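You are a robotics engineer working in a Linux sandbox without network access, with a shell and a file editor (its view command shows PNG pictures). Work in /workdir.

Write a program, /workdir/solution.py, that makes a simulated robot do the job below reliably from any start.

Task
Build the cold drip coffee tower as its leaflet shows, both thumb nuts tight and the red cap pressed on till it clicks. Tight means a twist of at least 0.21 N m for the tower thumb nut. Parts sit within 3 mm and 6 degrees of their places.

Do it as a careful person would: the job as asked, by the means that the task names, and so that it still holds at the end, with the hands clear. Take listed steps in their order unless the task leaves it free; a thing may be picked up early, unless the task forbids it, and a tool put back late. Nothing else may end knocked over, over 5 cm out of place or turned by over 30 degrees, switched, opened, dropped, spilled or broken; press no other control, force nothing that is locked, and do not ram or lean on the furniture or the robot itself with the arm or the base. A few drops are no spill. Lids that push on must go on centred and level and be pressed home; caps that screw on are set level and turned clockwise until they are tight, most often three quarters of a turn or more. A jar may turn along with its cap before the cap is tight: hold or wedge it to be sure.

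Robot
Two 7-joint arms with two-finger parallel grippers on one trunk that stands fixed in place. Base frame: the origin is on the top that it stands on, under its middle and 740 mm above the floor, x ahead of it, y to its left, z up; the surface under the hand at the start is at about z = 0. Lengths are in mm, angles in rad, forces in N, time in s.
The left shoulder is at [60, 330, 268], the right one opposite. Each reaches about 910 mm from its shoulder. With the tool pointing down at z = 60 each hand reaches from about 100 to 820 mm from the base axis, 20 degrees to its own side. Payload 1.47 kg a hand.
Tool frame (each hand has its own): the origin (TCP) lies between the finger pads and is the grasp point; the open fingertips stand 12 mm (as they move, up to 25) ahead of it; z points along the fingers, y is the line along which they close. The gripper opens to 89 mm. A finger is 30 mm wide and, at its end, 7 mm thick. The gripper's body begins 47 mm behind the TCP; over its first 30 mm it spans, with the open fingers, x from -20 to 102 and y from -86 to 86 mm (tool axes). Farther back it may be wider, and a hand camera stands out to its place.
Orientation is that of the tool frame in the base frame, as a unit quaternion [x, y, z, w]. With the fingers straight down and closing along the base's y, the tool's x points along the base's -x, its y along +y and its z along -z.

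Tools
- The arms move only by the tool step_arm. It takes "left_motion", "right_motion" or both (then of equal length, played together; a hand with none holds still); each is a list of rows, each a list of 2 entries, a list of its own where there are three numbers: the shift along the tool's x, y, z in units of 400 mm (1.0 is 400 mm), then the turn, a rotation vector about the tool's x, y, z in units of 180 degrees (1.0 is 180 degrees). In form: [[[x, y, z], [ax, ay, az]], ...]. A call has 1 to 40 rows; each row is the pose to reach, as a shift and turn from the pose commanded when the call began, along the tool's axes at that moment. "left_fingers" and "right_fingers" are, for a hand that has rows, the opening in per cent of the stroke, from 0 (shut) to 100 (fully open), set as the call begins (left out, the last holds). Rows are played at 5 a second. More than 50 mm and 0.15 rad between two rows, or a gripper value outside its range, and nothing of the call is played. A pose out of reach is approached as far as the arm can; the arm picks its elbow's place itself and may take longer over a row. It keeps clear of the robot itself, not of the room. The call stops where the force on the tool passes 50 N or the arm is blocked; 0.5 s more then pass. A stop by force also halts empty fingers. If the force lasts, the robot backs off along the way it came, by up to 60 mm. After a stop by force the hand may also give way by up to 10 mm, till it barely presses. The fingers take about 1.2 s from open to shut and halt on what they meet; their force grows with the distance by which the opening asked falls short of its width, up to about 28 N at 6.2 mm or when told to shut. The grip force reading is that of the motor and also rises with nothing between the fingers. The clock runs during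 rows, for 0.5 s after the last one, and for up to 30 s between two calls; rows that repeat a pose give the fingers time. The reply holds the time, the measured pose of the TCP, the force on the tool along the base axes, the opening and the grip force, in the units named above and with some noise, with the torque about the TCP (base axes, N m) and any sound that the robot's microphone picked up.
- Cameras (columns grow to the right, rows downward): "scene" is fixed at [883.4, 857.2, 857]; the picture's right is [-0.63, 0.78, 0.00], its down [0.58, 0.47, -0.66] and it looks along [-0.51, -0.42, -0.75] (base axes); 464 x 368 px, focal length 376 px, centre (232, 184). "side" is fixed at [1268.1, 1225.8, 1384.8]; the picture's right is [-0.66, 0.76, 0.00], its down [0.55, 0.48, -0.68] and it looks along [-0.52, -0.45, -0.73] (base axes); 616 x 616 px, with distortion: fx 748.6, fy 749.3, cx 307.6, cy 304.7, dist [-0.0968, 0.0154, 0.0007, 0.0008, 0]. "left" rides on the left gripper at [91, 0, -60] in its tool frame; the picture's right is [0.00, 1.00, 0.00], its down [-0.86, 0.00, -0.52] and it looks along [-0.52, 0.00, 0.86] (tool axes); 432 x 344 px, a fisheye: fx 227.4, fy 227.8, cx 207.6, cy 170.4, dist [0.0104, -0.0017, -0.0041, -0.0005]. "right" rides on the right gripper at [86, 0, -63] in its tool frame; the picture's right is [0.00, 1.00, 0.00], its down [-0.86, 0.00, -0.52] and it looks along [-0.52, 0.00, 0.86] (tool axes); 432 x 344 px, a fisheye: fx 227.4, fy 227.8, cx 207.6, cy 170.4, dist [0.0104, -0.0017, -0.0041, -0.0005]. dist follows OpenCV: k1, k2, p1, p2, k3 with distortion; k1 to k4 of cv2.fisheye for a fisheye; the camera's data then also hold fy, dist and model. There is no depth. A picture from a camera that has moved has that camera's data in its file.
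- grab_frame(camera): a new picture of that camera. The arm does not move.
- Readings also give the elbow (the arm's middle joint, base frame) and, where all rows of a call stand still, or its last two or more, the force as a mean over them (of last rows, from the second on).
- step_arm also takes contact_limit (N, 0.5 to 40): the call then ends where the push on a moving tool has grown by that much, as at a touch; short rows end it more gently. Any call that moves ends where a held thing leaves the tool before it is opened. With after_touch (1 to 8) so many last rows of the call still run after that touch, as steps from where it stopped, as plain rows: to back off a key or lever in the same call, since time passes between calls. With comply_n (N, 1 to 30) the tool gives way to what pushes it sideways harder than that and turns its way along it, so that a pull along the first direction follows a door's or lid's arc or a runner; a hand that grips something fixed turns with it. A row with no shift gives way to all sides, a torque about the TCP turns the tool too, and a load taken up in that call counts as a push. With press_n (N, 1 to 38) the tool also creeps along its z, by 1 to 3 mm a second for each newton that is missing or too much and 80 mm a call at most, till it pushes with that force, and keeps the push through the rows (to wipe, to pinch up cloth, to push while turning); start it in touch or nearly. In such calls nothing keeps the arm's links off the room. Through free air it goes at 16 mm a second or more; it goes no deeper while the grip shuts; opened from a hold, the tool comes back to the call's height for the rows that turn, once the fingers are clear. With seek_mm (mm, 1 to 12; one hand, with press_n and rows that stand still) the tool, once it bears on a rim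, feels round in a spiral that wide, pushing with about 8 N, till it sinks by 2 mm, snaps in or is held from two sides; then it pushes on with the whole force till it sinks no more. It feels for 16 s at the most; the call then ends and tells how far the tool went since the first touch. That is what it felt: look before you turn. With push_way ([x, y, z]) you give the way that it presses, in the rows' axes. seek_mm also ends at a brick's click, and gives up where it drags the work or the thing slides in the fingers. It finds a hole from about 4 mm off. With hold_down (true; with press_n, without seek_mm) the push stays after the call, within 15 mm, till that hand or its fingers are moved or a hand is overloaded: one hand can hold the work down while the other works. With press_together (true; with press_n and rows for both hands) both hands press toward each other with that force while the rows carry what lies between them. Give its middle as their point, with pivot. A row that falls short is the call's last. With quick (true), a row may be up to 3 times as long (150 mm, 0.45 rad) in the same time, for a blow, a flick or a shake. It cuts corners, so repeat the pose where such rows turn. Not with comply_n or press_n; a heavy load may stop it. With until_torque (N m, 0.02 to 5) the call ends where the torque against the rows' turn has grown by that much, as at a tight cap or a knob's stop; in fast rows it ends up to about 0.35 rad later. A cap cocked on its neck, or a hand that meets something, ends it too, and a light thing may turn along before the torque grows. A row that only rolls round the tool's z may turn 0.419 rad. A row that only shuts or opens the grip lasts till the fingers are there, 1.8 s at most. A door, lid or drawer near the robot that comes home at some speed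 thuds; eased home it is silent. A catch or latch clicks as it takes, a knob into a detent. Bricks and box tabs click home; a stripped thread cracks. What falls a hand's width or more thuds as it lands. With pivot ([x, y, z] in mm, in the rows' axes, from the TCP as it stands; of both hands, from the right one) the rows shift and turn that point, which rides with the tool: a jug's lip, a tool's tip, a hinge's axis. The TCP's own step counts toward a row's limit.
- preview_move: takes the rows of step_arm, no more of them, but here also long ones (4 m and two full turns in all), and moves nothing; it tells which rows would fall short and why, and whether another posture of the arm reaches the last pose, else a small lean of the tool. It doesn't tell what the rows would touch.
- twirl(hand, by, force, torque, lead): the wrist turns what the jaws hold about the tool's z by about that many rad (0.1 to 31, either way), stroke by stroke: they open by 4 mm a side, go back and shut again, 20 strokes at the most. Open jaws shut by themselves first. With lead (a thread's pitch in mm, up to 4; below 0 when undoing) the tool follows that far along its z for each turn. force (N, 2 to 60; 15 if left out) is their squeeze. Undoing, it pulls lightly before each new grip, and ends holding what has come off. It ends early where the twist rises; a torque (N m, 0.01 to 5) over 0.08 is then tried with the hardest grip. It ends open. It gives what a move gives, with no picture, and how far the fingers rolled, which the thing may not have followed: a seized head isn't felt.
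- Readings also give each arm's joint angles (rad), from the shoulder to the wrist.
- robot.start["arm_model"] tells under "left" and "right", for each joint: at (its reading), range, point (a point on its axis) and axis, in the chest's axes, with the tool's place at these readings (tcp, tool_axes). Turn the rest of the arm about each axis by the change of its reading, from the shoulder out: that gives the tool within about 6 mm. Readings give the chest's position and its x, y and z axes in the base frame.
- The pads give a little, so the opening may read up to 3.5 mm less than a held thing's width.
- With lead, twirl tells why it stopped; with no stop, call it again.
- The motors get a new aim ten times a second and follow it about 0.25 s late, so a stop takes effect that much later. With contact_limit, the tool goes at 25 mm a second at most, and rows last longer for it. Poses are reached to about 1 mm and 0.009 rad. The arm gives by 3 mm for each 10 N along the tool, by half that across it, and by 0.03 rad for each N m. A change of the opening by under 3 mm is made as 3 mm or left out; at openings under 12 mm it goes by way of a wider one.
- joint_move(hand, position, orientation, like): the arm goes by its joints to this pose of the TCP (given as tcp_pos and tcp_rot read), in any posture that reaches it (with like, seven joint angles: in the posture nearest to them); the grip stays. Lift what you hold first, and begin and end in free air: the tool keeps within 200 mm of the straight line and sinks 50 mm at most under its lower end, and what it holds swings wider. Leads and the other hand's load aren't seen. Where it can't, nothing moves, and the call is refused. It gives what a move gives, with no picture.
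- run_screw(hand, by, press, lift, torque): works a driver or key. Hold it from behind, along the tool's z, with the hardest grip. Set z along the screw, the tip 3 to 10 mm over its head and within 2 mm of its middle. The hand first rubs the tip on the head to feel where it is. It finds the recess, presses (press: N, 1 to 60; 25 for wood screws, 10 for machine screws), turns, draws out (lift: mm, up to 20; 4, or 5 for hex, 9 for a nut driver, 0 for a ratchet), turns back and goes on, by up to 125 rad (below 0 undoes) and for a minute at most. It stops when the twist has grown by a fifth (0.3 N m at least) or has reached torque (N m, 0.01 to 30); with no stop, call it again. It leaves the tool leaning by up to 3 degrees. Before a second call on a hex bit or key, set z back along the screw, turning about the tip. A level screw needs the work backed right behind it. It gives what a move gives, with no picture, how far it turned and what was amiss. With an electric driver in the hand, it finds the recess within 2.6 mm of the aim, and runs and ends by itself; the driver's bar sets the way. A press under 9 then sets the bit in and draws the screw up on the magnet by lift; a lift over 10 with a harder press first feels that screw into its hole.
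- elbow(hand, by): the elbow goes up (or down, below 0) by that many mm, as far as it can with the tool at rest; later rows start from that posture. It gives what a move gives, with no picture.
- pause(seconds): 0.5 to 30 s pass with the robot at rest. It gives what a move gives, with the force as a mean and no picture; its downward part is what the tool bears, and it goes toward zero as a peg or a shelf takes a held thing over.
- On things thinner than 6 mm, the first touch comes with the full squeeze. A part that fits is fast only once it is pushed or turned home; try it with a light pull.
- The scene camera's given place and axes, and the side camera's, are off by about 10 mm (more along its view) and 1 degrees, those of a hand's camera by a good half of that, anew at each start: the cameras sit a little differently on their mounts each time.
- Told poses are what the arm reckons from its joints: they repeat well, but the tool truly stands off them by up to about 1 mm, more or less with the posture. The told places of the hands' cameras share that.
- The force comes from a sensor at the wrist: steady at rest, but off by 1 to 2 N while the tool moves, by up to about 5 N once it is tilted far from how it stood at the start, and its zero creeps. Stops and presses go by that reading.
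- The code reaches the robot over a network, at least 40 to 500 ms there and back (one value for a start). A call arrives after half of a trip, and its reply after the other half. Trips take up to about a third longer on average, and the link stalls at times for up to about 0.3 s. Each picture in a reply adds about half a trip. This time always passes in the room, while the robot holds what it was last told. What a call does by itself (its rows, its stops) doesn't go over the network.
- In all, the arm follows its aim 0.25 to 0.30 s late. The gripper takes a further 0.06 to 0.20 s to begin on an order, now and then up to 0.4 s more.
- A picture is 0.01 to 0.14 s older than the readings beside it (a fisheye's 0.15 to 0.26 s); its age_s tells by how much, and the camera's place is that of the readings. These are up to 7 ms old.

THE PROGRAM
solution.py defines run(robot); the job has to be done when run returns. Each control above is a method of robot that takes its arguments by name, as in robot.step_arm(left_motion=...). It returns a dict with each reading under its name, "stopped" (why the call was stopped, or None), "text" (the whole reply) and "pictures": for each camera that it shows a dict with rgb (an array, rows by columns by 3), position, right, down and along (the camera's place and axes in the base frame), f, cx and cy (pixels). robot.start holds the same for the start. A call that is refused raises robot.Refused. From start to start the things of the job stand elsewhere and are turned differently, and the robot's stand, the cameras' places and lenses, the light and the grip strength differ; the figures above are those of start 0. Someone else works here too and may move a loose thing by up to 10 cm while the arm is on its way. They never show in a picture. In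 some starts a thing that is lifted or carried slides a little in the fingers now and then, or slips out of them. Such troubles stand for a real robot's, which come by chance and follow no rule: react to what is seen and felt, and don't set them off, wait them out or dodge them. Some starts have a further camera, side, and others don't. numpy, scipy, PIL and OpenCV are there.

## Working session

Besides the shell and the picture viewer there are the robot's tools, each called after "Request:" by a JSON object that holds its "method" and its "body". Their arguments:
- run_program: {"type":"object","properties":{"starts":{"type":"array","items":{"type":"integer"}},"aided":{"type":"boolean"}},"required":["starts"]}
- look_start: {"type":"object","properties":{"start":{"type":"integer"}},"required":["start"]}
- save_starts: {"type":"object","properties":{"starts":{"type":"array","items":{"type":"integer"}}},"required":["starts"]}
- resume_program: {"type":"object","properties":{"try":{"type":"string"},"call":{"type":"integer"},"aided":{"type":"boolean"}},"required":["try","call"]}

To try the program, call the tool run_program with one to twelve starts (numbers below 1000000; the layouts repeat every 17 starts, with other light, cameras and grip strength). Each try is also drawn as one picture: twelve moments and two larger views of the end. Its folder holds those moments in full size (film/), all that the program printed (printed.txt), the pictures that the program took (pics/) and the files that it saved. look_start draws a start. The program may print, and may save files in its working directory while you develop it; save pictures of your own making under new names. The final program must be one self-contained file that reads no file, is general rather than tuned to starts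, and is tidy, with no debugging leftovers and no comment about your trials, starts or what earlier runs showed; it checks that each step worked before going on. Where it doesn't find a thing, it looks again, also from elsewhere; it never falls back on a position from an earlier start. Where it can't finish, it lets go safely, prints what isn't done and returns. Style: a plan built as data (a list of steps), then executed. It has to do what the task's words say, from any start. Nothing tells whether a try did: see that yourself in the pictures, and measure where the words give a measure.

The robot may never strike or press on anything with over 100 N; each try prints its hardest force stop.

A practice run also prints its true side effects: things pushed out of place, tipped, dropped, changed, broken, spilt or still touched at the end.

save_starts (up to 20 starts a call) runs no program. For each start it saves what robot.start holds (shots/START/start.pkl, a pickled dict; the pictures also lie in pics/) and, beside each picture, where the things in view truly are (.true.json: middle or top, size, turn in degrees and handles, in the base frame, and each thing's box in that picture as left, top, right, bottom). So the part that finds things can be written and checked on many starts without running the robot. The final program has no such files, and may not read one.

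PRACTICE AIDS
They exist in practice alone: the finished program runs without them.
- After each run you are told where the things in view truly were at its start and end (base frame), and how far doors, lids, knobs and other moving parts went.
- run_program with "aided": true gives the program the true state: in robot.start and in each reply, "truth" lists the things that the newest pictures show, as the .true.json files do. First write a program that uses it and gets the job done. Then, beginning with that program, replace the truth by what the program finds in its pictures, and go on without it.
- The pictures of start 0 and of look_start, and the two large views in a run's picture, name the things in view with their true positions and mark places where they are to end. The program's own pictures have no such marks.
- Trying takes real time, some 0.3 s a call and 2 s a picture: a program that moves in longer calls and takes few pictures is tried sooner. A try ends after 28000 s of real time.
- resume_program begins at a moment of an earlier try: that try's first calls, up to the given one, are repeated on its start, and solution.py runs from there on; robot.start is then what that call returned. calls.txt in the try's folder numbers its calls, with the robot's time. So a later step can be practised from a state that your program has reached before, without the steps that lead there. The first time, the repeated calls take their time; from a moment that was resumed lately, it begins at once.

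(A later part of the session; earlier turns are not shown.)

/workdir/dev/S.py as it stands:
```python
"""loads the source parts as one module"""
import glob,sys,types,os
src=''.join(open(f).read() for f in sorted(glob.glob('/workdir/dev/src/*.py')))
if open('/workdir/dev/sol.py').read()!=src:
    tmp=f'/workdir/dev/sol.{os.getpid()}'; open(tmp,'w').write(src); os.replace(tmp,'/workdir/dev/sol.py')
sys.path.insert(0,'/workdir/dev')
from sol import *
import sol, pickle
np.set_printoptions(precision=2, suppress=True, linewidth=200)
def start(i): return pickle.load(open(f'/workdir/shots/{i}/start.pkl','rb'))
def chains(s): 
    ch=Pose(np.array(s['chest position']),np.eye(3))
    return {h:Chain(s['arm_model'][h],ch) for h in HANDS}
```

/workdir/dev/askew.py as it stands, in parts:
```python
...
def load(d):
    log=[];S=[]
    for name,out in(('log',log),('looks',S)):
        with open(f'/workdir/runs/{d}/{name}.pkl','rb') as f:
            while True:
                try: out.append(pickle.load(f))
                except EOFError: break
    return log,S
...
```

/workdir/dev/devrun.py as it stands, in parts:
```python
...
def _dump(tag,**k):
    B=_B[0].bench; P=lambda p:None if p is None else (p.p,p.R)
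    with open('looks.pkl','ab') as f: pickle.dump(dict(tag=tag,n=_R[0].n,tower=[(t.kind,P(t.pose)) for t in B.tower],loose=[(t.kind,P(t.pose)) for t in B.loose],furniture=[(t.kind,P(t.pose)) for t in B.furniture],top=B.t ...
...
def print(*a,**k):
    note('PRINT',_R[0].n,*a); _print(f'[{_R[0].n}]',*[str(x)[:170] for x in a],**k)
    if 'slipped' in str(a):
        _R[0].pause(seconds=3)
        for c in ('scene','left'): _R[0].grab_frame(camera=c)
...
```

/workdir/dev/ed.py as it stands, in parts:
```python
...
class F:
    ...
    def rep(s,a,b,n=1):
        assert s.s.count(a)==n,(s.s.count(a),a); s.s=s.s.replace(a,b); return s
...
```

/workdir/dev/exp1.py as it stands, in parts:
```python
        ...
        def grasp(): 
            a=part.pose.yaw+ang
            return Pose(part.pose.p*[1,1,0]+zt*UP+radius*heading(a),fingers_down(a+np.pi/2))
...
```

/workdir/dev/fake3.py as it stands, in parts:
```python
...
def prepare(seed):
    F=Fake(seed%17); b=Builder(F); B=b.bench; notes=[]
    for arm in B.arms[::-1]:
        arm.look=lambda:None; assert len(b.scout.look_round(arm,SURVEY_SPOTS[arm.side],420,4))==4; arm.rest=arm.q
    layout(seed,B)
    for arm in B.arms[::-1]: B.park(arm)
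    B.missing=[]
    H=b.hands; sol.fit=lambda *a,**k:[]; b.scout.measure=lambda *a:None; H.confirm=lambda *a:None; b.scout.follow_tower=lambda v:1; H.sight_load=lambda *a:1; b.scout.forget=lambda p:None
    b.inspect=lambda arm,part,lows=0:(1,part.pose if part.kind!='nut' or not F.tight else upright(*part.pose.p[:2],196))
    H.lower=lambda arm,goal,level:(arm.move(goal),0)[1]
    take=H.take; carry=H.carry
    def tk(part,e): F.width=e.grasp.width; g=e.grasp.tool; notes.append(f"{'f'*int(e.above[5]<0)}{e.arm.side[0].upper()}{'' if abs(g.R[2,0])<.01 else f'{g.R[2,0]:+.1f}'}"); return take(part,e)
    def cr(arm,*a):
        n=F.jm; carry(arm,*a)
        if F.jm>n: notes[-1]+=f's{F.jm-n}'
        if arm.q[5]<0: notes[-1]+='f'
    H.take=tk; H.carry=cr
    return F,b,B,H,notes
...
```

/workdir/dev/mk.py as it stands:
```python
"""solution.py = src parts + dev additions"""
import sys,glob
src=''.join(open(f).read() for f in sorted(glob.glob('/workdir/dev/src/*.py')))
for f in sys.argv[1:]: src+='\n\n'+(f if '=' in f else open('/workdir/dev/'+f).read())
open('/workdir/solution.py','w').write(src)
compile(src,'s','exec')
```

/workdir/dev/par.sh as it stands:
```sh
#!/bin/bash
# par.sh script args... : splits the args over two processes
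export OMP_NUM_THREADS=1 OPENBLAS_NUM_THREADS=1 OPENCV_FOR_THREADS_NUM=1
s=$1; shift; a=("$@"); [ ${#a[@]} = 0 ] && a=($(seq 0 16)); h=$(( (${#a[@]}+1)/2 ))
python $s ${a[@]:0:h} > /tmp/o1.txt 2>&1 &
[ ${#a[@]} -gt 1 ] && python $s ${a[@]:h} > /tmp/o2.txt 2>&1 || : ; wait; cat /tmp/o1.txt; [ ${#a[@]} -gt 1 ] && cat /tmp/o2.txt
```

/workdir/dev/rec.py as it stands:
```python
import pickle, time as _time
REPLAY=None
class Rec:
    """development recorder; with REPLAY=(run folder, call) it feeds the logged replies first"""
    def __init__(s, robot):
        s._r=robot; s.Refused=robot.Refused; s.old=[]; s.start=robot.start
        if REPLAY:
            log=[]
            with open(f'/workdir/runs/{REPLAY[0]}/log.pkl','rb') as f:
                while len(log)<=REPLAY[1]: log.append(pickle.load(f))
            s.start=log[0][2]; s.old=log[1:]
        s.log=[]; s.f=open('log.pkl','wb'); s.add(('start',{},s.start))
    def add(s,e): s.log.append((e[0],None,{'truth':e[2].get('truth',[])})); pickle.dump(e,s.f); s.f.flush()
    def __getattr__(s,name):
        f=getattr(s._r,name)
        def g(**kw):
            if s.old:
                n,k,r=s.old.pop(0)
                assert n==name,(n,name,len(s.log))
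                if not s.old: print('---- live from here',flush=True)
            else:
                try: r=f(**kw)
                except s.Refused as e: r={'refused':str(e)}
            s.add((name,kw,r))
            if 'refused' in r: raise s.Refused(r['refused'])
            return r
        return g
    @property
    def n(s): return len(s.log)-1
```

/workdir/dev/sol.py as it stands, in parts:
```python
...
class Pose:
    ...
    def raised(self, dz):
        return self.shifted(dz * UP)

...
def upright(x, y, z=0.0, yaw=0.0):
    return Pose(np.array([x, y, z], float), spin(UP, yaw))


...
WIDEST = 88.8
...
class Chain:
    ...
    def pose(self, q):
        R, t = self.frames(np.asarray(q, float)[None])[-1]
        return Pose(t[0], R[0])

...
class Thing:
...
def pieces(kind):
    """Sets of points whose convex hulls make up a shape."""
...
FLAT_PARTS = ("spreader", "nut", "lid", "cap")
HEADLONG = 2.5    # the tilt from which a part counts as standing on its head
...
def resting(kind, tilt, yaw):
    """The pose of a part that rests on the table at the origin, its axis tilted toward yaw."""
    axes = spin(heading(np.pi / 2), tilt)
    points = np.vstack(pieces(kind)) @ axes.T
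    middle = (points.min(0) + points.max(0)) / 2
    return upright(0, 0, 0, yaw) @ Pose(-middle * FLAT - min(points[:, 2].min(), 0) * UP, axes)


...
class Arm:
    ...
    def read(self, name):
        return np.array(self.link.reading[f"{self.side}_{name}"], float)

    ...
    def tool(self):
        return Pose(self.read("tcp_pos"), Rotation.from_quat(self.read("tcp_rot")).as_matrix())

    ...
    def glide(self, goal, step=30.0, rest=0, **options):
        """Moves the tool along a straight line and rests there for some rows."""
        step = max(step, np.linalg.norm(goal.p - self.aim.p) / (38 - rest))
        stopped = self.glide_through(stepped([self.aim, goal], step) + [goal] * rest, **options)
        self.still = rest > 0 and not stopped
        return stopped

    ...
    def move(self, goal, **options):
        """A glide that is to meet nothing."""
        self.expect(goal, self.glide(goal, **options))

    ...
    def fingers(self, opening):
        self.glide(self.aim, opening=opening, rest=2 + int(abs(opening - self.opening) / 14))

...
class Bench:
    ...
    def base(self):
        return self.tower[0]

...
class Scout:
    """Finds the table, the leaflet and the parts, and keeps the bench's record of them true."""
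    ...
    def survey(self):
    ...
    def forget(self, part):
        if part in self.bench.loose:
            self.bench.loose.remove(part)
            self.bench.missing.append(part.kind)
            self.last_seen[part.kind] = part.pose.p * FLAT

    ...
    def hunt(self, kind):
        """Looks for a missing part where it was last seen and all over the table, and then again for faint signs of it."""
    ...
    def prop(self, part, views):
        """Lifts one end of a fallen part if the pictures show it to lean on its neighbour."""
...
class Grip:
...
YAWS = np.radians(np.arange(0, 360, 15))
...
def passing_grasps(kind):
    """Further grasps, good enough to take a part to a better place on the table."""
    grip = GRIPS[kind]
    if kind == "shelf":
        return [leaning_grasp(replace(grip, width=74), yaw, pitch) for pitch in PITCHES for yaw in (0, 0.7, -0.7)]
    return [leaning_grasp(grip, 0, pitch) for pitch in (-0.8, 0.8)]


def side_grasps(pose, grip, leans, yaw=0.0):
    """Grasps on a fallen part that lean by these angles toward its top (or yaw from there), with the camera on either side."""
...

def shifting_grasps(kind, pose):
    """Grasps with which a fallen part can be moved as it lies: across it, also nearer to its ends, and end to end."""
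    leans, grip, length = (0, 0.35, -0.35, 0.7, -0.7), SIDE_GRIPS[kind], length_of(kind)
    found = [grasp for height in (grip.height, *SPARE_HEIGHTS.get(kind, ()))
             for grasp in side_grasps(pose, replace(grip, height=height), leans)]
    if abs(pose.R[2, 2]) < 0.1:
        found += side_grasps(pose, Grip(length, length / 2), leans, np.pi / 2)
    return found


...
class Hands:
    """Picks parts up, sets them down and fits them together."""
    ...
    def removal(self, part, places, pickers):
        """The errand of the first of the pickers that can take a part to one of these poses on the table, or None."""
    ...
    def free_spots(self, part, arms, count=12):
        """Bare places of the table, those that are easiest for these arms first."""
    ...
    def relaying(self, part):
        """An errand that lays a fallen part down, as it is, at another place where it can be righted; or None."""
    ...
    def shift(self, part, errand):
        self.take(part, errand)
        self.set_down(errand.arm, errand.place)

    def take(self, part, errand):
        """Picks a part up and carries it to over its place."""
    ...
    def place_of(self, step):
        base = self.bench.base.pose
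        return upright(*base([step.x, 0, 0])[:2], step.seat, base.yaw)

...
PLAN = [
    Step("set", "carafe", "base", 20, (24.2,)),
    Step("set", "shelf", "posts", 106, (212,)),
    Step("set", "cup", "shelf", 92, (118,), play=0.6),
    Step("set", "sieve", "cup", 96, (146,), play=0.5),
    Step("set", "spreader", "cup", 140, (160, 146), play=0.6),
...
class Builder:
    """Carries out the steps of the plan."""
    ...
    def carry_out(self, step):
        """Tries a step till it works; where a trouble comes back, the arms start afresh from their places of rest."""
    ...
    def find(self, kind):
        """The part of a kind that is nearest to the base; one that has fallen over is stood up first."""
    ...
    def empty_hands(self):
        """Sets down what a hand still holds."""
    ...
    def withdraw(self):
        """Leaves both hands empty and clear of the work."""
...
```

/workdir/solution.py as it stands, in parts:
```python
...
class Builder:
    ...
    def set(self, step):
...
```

```bash
cd /workdir/dev; cat > /tmp/e3.py <<'EOF'
from ed import F
with F('70_build') as f:
    f.rep('''    if abs(pose.R[2, 2]) < 0.1:
        found += side_grasps(pose, Grip(length, length / 2), leans, np.pi / 2)
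''','''    for yaw in (np.pi / 2, -np.pi / 2) if abs(pose.R[2, 2]) < 0.1 else ():
        found += side_grasps(pose, Grip(length, length / 2), leans, yaw)
''')
EOF
PYTHONPATH=. python /tmp/e3.py; python S.py; timeout 200 ./par.sh fake5.py 1 17 19 43 45 61 75 4 12 22; cat > probe_prop.py <<'EOF'
def mid(p):
    P=p.pose(np.vstack(pieces(p.kind))); return (P.min(0)+P.max(0))/2
_pr=Scout.prop
def pr(self,part,views):
    a=(mid(part),round(np.degrees(part.pose.tilt))); _dump('prop',part=(part.kind,part.pose.p,part.pose.R)); _pr(self,part,views)
    print('  prop',_R[0].n,part.kind,*a,'->',mid(part),round(np.degrees(part.pose.tilt)))
Scout.prop=pr
_sh=Hands.shift
def sh(self,part,e):
    print('  shift',_R[0].n,part.kind,mid(part),'->',e.place.p,round(np.degrees(e.place.tilt)),e.arm.side,e.grasp.width,e.grasp.tool.p,e.grasp.tool.R[:,2]); _sh(self,part,e)
Hands.shift=sh
def run(robot):
    np.set_printoptions(precision=1,suppress=True)
    saved=pickle.load(open('/workdir/shots/384/start.pkl','rb')); now=robot.start
    R=Rec(robot); _R[0]=R; R.start=saved
    b=Builder(R); B=b.bench; B.link.reading=now; _B[0]=b
    for arm in B.arms: arm.aim=arm.tool; arm.rest=arm.q
    for k in ('base','carafe','shelf','cup','sieve','spreader','sleeve'): B.missing.remove(k)
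    B.tower.append(Thing('base',upright(195.3,2,0,np.radians(174))))
    for st in PLAN[:5]: B.tower.append(Thing(st.kind,b.hands.place_of(st)))
    b.scout.survey(); print([(p.kind,p.pose.p) for p in B.loose],B.missing,B.base.pose.p)
    for p in list(B.loose):
        if p.kind=='sleeve' and p.pose.p[1]<100: b.scout.forget(p); B.missing.remove('sleeve')
    B.missing.append('sleeve'); b.scout.last_seen['sleeve']=np.array([300,-20,0.])
    for step in PLAN[5:7]: b.carry_out(step)
    b.withdraw()
EOF
cd ..; python dev/mk.py rec.py devrun.py probe_prop.py
```

```text
1 sleeve by base -1 NONE1 4s
17 nut by base 2 NONE0 1s
19 nut by base 7 relay*E 6s
43 sleeve by base 4 NONE0 2s
45 valve by base -2 NONE0 1s
61 sleeve by base 3 NONE1 3s
75 nut by base 11 relayE 2s
4 nut by cap 11 relayE 2s
12 nut by valve 7 relayE 2s
22 nut by valve 8 relayE 23s
```

Request:
{"method": "resume_program", "body": {"try": "069_start384", "call": 358}}

```text
start 384: the program ran to its end; ended at 936 s after 228 calls; force stops 0; side effects: none; picture: runs/071_start384/film.png
truly, at the start (base frame, mm): drip tower base middle [195.0, 2.0, 106.0], turned 174.0 degrees; amber carafe middle [319.0, -176.0, 33.0], turned -22.0 degrees; tower shelf middle [-49.0, -188.0, 6.0], turned 44.0 degrees; white filter cup middle [357.0, -84.0, 27.0], turned 5.0 degrees; stemmed sieve middle [241.0, -383.0, 32.0], turned 81.0 degrees; black drip spreader middle [394.0, -309.0, 8.0], turned 79.0 degrees; brass post sleeve middle [371.0, 96.0, 33.0], turned -48.0 degrees; brass post sleeve middle [322.0, 339.0, 33.0], turned 74.0 degrees; tower shelf middle [168.0, 255.0, 6.0], turned 90.0 degrees; clear water jar middle [296.0, 180.0, 34.0], turned -146.0 degrees; drip valve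 middle [348.0, -2.0, 44.0], turned -144.0 degrees; wooden jar lid middle [213.0, 438.0, 8.0], turned -172.0 degrees; tower thumb nut middle [179.0, -101.0, 8.0], turned 164.0 degrees; tower thumb nut middle [422.0, 210.0, 8.0], turned 112.0 degrees; red valve cap middle [356.0, 423.0, 8.0], turned 171.0 degrees
truly, at the end (base frame, mm): drip tower base middle [195.0, 2.0, 106.0], turned 174.0 degrees; amber carafe middle [196.0, 2.0, 53.0], turned 27.0 degrees; tower shelf middle [-49.0, -188.0, 6.0], turned 44.0 degrees; white filter cup middle [195.0, 3.0, 119.0], turned 29.0 degrees; stemmed sieve middle [195.0, 3.0, 128.0], turned -32.0 degrees; black drip spreader middle [195.0, 3.0, 148.0], turned 148.0 degrees; brass post sleeve middle [265.0, -5.0, 151.0], turned -167.0 degrees; brass post sleeve middle [126.0, 9.0, 151.0], turned -14.0 degrees; tower shelf middle [196.0, 2.0, 112.0], turned 173.0 degrees; clear water jar middle [296.0, 180.0, 34.0], turned -146.0 degrees; drip valve middle [148.0, 149.0, 44.0], turned 167.0 degrees; wooden jar lid middle [213.0, 438.0, 8.0], turned -172.0 degrees; tower thumb nut middle [179.0, -101.0, 8.0], turned 164.0 degrees; tower thumb nut middle [422.0, 210.0, 8.0], turned 112.0 degrees; red valve cap middle [356.0, 423.0, 8.0], turned 171.0 degrees
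[30] [('shelf', array([ -48.7, -187.4,   -0.1])), ('lid', array([210.5, 439.2,  -0. ])), ('jar', array([294.9, 182.3,  -0. ])), ('sleeve', array([319.5, 340.1,  -0. ])), ('val [] [192.7   1.2  -0. ]
[61]   prop 61 sleeve [308.9 -30.8  10.9] 90 -> [310.4 -32.5  18.3] 111
[61]   shift 61 valve [349.8  -2.5  44.1] -> [150. 150.   0.] 0 left 7.8 [ 0.   0.  84.7] [ 0.  0. -1.]
[82]   shift 82 sleeve [310.4 -32.5  18.3] -> [ 330.5 -163.2   12.2] 90 left 15.6 [-18.2   0.9  46. ] [ 0.9 -0.  -0.3]
[137]   shift 137 sleeve [ 300.8 -147.4   10.7] -> [ 300. -150.    0.] 0 left 15.6 [-19.5  -0.   45.3] [ 0.7  0.  -0.7]
```

```bash
cd /workdir/dev; cat > probe_end.py <<'EOF'
def mid(p):
    P=p.pose(np.vstack(pieces(p.kind))); return (P.min(0)+P.max(0))/2
_ex=Scout.examine
def ex(self,part,views):
    got=[]; lo=self.look_over
    def look(s,h):
        v=lo(s,h); got.append(v); return v
    self.look_over=look; _ex(self,part,views); del self.look_over
    if part in self.bench.loose and 0.5<part.pose.tilt<HEADLONG:
        t=Thing(part.kind,part.pose); self.bench.loose.remove(part); self.prop(t,got[-1] or views); self.bench.loose.append(part)
        print('  flat',part.kind,mid(part),round(np.degrees(part.pose.tilt)),'prop ->',mid(t),round(np.degrees(t.pose.tilt)))
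Scout.examine=ex
def run(robot):
    np.set_printoptions(precision=1,suppress=True)
    _R[0]=Rec(robot); b=Builder(_R[0]); _B[0]=b; H=b.hands; B=b.bench
    b.scout.survey(); odd=int(B.base.pose.p[0]>300)
    for kind in (['sleeve','nut','carafe','valve'],['jar','cap','sleeve','lid'])[odd]:
        try:
            b.empty_hands(); part=b.find(kind)
            pickers=H.pickers(part,part.pose,passing_grasps(kind),4)
            for spot in H.free_spots(part,[pickers[0][0]]):
                e=H.removal(part,[spot@resting(kind,np.pi/2 if kind in FLAT_PARTS else 1.3,yaw).raised(3) for yaw in YAWS],pickers)
                if e: break
            H.take(part,e); arm=e.arm
            arm.glide(arm.aim.raised(-12),step=4,contact_limit=4)
            arm.load=None; arm.fingers(min(arm.opening+14,WIDEST)); arm.move(arm.aim.raised(60),rest=8); b.scout.forget(part)
            b.scout.hunt(kind); part=[p for p in B.loose if p.kind==kind][-1]
            if not 0.5<part.pose.tilt<HEADLONG: print(kind,'did not stay on its side'); continue
            full=shifting_grasps; G=full(kind,part.pose)
            globals()['shifting_grasps']=lambda k,p:G[10:20] if kind=='valve' else G[-20:]
            e=H.relaying(part); globals()['shifting_grasps']=full
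            print(kind,'relay',mid(part),'->',mid(Thing(kind,e.place)),'width',round(e.grasp.width,1),'tool z',(e.origin@e.grasp.tool).R[:,2])
            H.shift(part,e); b.scout.forget(part); print('  shifted')
        except Exception as x:
            print(kind,'  FAILED',repr(x))
        for _ in range(3):
            try:
                b.empty_hands(); p=b.find(kind); print('  stood',mid(p)); break
            except Trouble as x: print('  trouble',x)
    b.withdraw()
EOF
cd ..; python dev/mk.py rec.py devrun.py probe_end.py; python - <<'EOF'
import re
s=open('/workdir/dev/devrun.py').read(); print(len(s)); print([l[:100] for l in s.splitlines() if 'side_pickers' in l or 'side_grasps' in l or 'def print' in l or 'print=' in l])
EOF
```

```text
3545
['_print=print', 'def print(*a,**k):']
```

Request:
{"method": "run_program", "body": {"starts": [11,13]}}

```text
start 11: the program ran to its end; ended at 669 s after 386 calls; force stops 0; side effects: none; picture: runs/072_start11/film.png
truly, at the start (base frame, mm): drip tower base middle [281.0, 324.0, 106.0], turned -133.0 degrees; amber carafe middle [388.0, 48.0, 33.0], turned 10.0 degrees; tower shelf middle [140.0, 140.0, 6.0], turned -121.0 degrees; white filter cup middle [234.0, 45.0, 27.0], turned -166.0 degrees; stemmed sieve middle [319.0, -58.0, 32.0], turned -29.0 degrees; black drip spreader middle [170.0, -127.0, 8.0], turned 60.0 degrees; brass post sleeve middle [418.0, 221.0, 33.0], turned 47.0 degrees; brass post sleeve middle [598.0, 167.0, 33.0], turned -44.0 degrees; tower shelf middle [556.0, 310.0, 6.0], turned -131.0 degrees; clear water jar middle [693.0, 409.0, 34.0], turned 86.0 degrees; drip valve middle [717.0, 327.0, 44.0], turned -105.0 degrees; wooden jar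 lid middle [579.0, 490.0, 8.0], turned 107.0 degrees; tower thumb nut middle [402.0, 275.0, 8.0], turned -114.0 degrees; tower thumb nut middle [517.0, 69.0, 8.0], turned 77.0 degrees; red valve cap middle [686.0, 279.0, 8.0], turned -99.0 degrees; cold drip tower leaflet middle [449.0, 656.0, 133.0], turned 42.0 degrees
truly, at the end (base frame, mm): drip tower base middle [281.0, 324.0, 106.0], turned -133.0 degrees; amber carafe middle [400.0, 100.0, 33.0], turned 19.0 degrees; tower shelf middle [140.0, 140.0, 6.0], turned -121.0 degrees; white filter cup middle [234.0, 45.0, 27.0], turned -166.0 degrees; stemmed sieve middle [319.0, -58.0, 32.0], turned -29.0 degrees; black drip spreader middle [170.0, -127.0, 8.0], turned 60.0 degrees; brass post sleeve middle [300.0, 150.0, 33.0], turned 53.0 degrees; brass post sleeve middle [598.0, 167.0, 33.0], turned -44.0 degrees; tower shelf middle [556.0, 310.0, 6.0], turned -131.0 degrees; clear water jar middle [693.0, 409.0, 34.0], turned 86.0 degrees; drip valve middle [450.0, 399.0, 44.0], turned 9.0 degrees; wooden jar lid middle [579.0, 490.0, 8.0], turned 107.0 degrees; tower thumb nut middle [402.0, 275.0, 8.0], turned -114.0 degrees; tower thumb nut middle [517.0, 69.0, 8.0], turned 77.0 degrees; red valve cap middle [686.0, 279.0, 8.0], turned -99.0 degrees; cold drip tower leaflet middle [449.0, 656.0, 133.0], turned 42.0 degrees
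[70]   flat sleeve [458.9 138.7  10.4] 90 prop -> [458.9 138.7  10.4] 90
[70] sleeve relay [458.9 138.7  10.4] -> [400.  150.   10.9] width 65.3 tool z [-0.  0. -1.]
[85]   shifted
[104]   flat sleeve [400.4 149.7  10.6] 90 prop -> [400.4 149.7  10.6] 90
[146]   stood [300.2 150.4  33. ]
[146] nut   FAILED AttributeError("'NoneType' object has no attribute 'arm'")
[146]   stood [402.5 274.9   7.4]
[189]   flat carafe [419.7  96.6  28.6] 90 prop -> [419.7  96.6  28.6] 90
[189] carafe relay [419.7  96.6  28.6] -> [400.2 101.1  28.9] width 65.5 tool z [ 0.  0. -1.]
[206]   shifted
[227]   flat carafe [401.4 104.   28.5] 90 prop -> [401.4 104.   28.5] 90
[266]   stood [400.5 100.2  33.1]
[302]   flat valve [467.1 399.8  14. ] 98 prop -> [467.1 399.8  14. ] 98
[302] valve relay [467.1 399.8  14. ] -> [503.9 403.2  14.3] width 7.8 tool z [ 0.  0. -1.]
[321]   shifted
[344]   flat valve [502.5 405.   14.2] 98 prop -> [502.5 405.   14.2] 98
[383]   stood [450.2 399.6  44. ]

start 13: the program ran to its end; ended at 601 s after 375 calls; force stops 0; side effects: none; picture: runs/072_start13/film.png
truly, at the start (base frame, mm): drip tower base middle [406.0, 297.0, 106.0], turned -90.0 degrees; amber carafe middle [394.0, -118.0, 33.0], turned 157.0 degrees; tower shelf middle [195.0, 49.0, 6.0], turned -116.0 degrees; white filter cup middle [476.0, 131.0, 27.0], turned 8.0 degrees; stemmed sieve middle [340.0, -36.0, 32.0], turned 46.0 degrees; black drip spreader middle [466.0, -5.0, 8.0], turned -61.0 degrees; brass post sleeve middle [288.0, 254.0, 33.0], turned 56.0 degrees; brass post sleeve middle [404.0, 558.0, 33.0], turned 24.0 degrees; tower shelf middle [285.0, 672.0, 6.0], turned -112.0 degrees; clear water jar middle [222.0, 339.0, 34.0], turned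 -114.0 degrees; drip valve middle [506.0, 464.0, 44.0], turned -89.0 degrees; wooden jar lid middle [289.0, 496.0, 8.0], turned -56.0 degrees; tower thumb nut middle [506.0, 283.0, 8.0], turned -123.0 degrees; tower thumb nut middle [466.0, 613.0, 8.0], turned 132.0 degrees; red valve cap middle [441.0, 691.0, 8.0], turned -74.0 degrees
truly, at the end (base frame, mm): drip tower base middle [406.0, 297.0, 106.0], turned -90.0 degrees; amber carafe middle [394.0, -118.0, 33.0], turned 157.0 degrees; tower shelf middle [195.0, 49.0, 6.0], turned -116.0 degrees; white filter cup middle [476.0, 131.0, 27.0], turned 8.0 degrees; stemmed sieve middle [340.0, -36.0, 32.0], turned 46.0 degrees; black drip spreader middle [466.0, -5.0, 8.0], turned -61.0 degrees; brass post sleeve middle [350.0, 100.0, 33.0], turned 143.0 degrees; brass post sleeve middle [404.0, 558.0, 33.0], turned 24.0 degrees; tower shelf middle [285.0, 672.0, 6.0], turned -112.0 degrees; clear water jar middle [257.0, -157.0, 34.0], turned -101.0 degrees; drip valve middle [506.0, 464.0, 44.0], turned -89.0 degrees; wooden jar lid middle [291.0, 487.0, 8.0], turned -43.0 degrees; tower thumb nut middle [506.0, 283.0, 8.0], turned -123.0 degrees; tower thumb nut middle [466.0, 613.0, 8.0], turned 132.0 degrees; red valve cap middle [441.0, 691.0, 8.0], turned -74.0 degrees; cold drip tower leaflet middle [43.0, 659.0, 133.0], turned 91.0 degrees
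[68]   flat jar [360.   86.3  29. ] 90 prop -> [360.   86.3  29. ] 90
[68] jar relay [360.   86.3  29. ] -> [ 197.5 -149.2   29.3] width 67.8 tool z [ 0. -0. -1.]
[84]   shifted
[118]   flat jar [ 214.6 -144.3   29.2] 90 prop -> [ 214.6 -144.3   29.2] 90
[210]   stood [ 257.4 -156.8   34.5]
[210] cap   FAILED AttributeError("'NoneType' object has no attribute 'arm'")
[210]   stood [440.8 691.    7.5]
[247]   flat sleeve [348.9  98.5  10.7] 90 prop -> [348.9  98.5  10.7] 90
[247] sleeve relay [348.9  98.5  10.7] -> [350.   50.   10.9] width 65.3 tool z [ 0.  0. -1.]
[265]   shifted
[286]   flat sleeve [349.6  49.9  10.5] 90 prop -> [349.6  49.9  10.5] 90
[333]   stood [350.9 100.   33.3]
[348] lid   FAILED Slip('the lid slipped out of the fingers')
[372]   stood [290.8 487.1   7.8]
```

```bash
cd /workdir; python dev/mk.py; md5sum solution.py; awk 'length>130' solution.py | wc -l; diff dev/old/final_068.py solution.py; python - <<'EOF'
import ast,builtins,re,collections
src=open('/workdir/solution.py').read(); T=ast.parse(src)
bound={n.id for n in ast.walk(T) if isinstance(n,ast.Name) and isinstance(n.ctx,ast.Store)}|{n.name for n in ast.walk(T) if isinstance(n,(ast.FunctionDef,ast.ClassDef,ast.ExceptHandler))}|{n.arg for n in ast.walk(T) if isinstance(n,ast.arg)}|{(a.asname or a.name) for n in ast.walk(T) if isinstance(n,(ast.Import,ast.ImportFrom)) for a in n.names}
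print('undefined',{n.id for n in ast.walk(T) if isinstance(n,ast.Name)}-bound-set(dir(builtins)))
W=collections.Counter(re.findall(r'\w+',src)); print('unused',[n.name for n in ast.walk(T) if isinstance(n,(ast.FunctionDef,ast.ClassDef)) and W[n.name]==1 and not n.name.startswith('__')])
print('file use',re.findall(r'open\(|pickle|truth',src))
EOF
cd dev; grep -q "b.check=" fake3.py || sed -i 's/^    H.lower=lambda/    b.check=lambda st:None\n    H.lower=lambda/' fake3.py; python S.py; timeout 200 ./par.sh fake3.py 3 7 10 1000 1001 1002 1003 1004 | cut -c1-200; pkill -f fake3.py
```

```text
14af4354359c65e04b6bdbc304c37870  solution.py
0
885a886,890
> HEADLONG = 2.5    # the tilt from which a part counts as standing on its head
> 
> 
> def length_of(kind):
>     return np.ptp(np.vstack(pieces(kind))[:, 2])
979a985,988
> def gap_between(part, thing):
>     return hand_gaps([part.pose], thing_balls(part), thing_blocks(thing))[0]
> 
> 
1626a1636,1647
>         elif 0.5 < part.pose.tilt < HEADLONG and min(gap_between(part, thing) for thing in others) < 10:
>             self.prop(part, views)
> 
>     def prop(self, part, views):
>         """Lifts one end of a fallen part if the pictures show it to lean on its neighbour."""
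>         others, length = self.bench.besides(part), length_of(part.kind)
>         leaning = [(part.pose @ Pose(0 * UP, spin(heading(np.pi / 2), pitch))).raised(length * max(np.sin(pitch), 0))
>                    for pitch in (-0.6, -0.3, 0.3, 0.6)]
>         flat, _ = best_fit(views, part.kind, [part.pose], standing(part, 10), others)
>         score, pose = best_fit(views, part.kind, leaning, np.array([6, 6, 6, 0.06, 0.15, 0]), others, (9, 6, 4, 2.5, 1.5))
>         if score > max(flat + 0.05, BORNE_OUT):
>             part.pose = pose
1685a1707
> SPARE_HEIGHTS = {"sleeve": (19, 47), "valve": (55,)}    # further places for a side grip
1689a1712
> ELBOW_ROOM = 50.0    # a neighbour that is nearer may be in the hand's way
1693d1715
< HEADLONG = 2.5
1740,1742c1762,1763
< def side_grasps(kind, pose, leans):
<     """Grasps across a fallen part that lean toward its top by these angles, with the camera on either side."""
<     grip = SIDE_GRIPS[kind]
---
> def side_grasps(pose, grip, leans, yaw=0.0):
>     """Grasps on a fallen part that lean by these angles toward its top (or yaw from there), with the camera on either side."""
1744c1765
<     toward = angle_about(UP, heading(np.pi / 2), pose.R[:, 1])
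---
>     toward = angle_about(UP, heading(np.pi / 2), pose.R[:, 1]) + yaw
1753a1775,1784
> def shifting_grasps(kind, pose):
>     """Grasps with which a fallen part can be moved as it lies: across it, also nearer to its ends, and end to end."""
>     leans, grip, length = (0, 0.35, -0.35, 0.7, -0.7), SIDE_GRIPS[kind], length_of(kind)
>     found = [grasp for height in (grip.height, *SPARE_HEIGHTS.get(kind, ()))
>              for grasp in side_grasps(pose, replace(grip, height=height), leans)]
>     for yaw in (np.pi / 2, -np.pi / 2) if abs(pose.R[2, 2]) < 0.1 else ():
>         found += side_grasps(pose, Grip(length, length / 2), leans, yaw)
>     return found
> 
> 
1866,1869c1897,1902
<             takers = self.choices(part, part.pose, options + passing_grasps(part.kind), ROOM_TO_TAKE)
<             pickers = list(itertools.islice(takers, few))
<             if not placers or not pickers:
<                 raise Cramped(f"no arm can {'take' if placers else 'set'} the {part.kind} there")
---
>             if not placers:
>                 raise Cramped(f"no arm can set the {part.kind} in its place")
>             pickers = self.pickers(part, part.pose, options + passing_grasps(part.kind), few)
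>             if not pickers:
>                 self.make_room(part)
>                 raise Trouble(f"the {part.kind} was hemmed in")
1874,1875c1907
<                     self.take(part, passing)
<                     self.set_down(passing.arm, passing.place)
---
>                     self.shift(part, passing)
1882,1883c1914,1929
<     def side_pickers(self, part, pose, leans):
<         return list(itertools.islice(self.choices(part, pose, side_grasps(part.kind, pose, leans), ROOM_TO_TAKE), 6))
---
>     def pickers(self, part, pose, options, count=6):
>         return list(itertools.islice(self.choices(part, pose, options, ROOM_TO_TAKE), count))
> 
>     def make_room(self, part):
>         """Takes a neighbour of a part that no hand can get at to a free spot."""
>         neighbours = [other for other in self.bench.loose if other is not part and other.pose.tilt < 0.5]
>         for other in sorted(neighbours, key=functools.partial(gap_between, part)):
>             if gap_between(part, other) > ELBOW_ROOM:
>                 break
>             pickers = self.pickers(other, other.pose, grasps(other.kind) + passing_grasps(other.kind), 4)
>             for spot in self.free_spots(other, [pickers[0][0]], 30) if pickers else []:
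>                 far = np.linalg.norm(spot.p - spot_under(part)) > 4 * ELBOW_ROOM
>                 errand = far and self.removal(other, likenesses(other.kind, spot), pickers)
>                 if errand:
>                     return self.shift(other, errand)
>         raise Cramped(f"no hand can get at the {part.kind}")
1888c1934
<         pickers = self.side_pickers(part, pose, (0.8, 1.0, 0.6))
---
>         pickers = self.pickers(part, pose, side_grasps(pose, SIDE_GRIPS[part.kind], (0.8, 1.0, 0.6)))
1896c1942
<         pickers = self.side_pickers(part, part.pose, (0, 0.35, -0.35, 0.7, -0.7))
---
>         pickers = self.pickers(part, part.pose, shifting_grasps(part.kind, part.pose))
1909c1955,1959
<             raise Cramped(f"no arm can stand the {part.kind} up")
---
>             return self.make_room(part)
>         self.shift(part, errand)
>         self.scout.forget(part)
> 
>     def shift(self, part, errand):
1912d1961
<         self.scout.forget(part)
undefined set()
unused []
file use []
ok 3 [274. 323.] | 822s odd 0 cpu 17
ok 7 [531. 228.] | 704s odd 0 cpu 22
ok 10 [194.   1.] | 718s odd 0 cpu 20
ok 1000 [281. 282.] | 767s odd 0 cpu 20
ok 1001 [313. 280.] | 766s odd 0 cpu 16
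ok 1002 [269. 273.] | 806s odd 1 cpu 31
ok 1003 [437. 317.] | 633s odd 0 cpu 15
ok 1004 [331. 384.] | 661s odd 1 cpu 15
```

```bash
cd /workdir; sed -i 's/Pose(0 \* UP, spin(heading(np.pi \/ 2), pitch))/Pose(np.zeros(3), spin(heading(np.pi \/ 2), pitch))/' dev/src/60_scout.py; python dev/mk.py; awk 'length>130' solution.py | wc -l; python -c "import ast;ast.parse(open('solution.py').read())"; cp solution.py dev/old/final_073.py; cp -r dev/src dev/old/src_073; md5sum solution.py
```

```text
0
3479382d2dac77716c9f66f09decc3cf  solution.py
```

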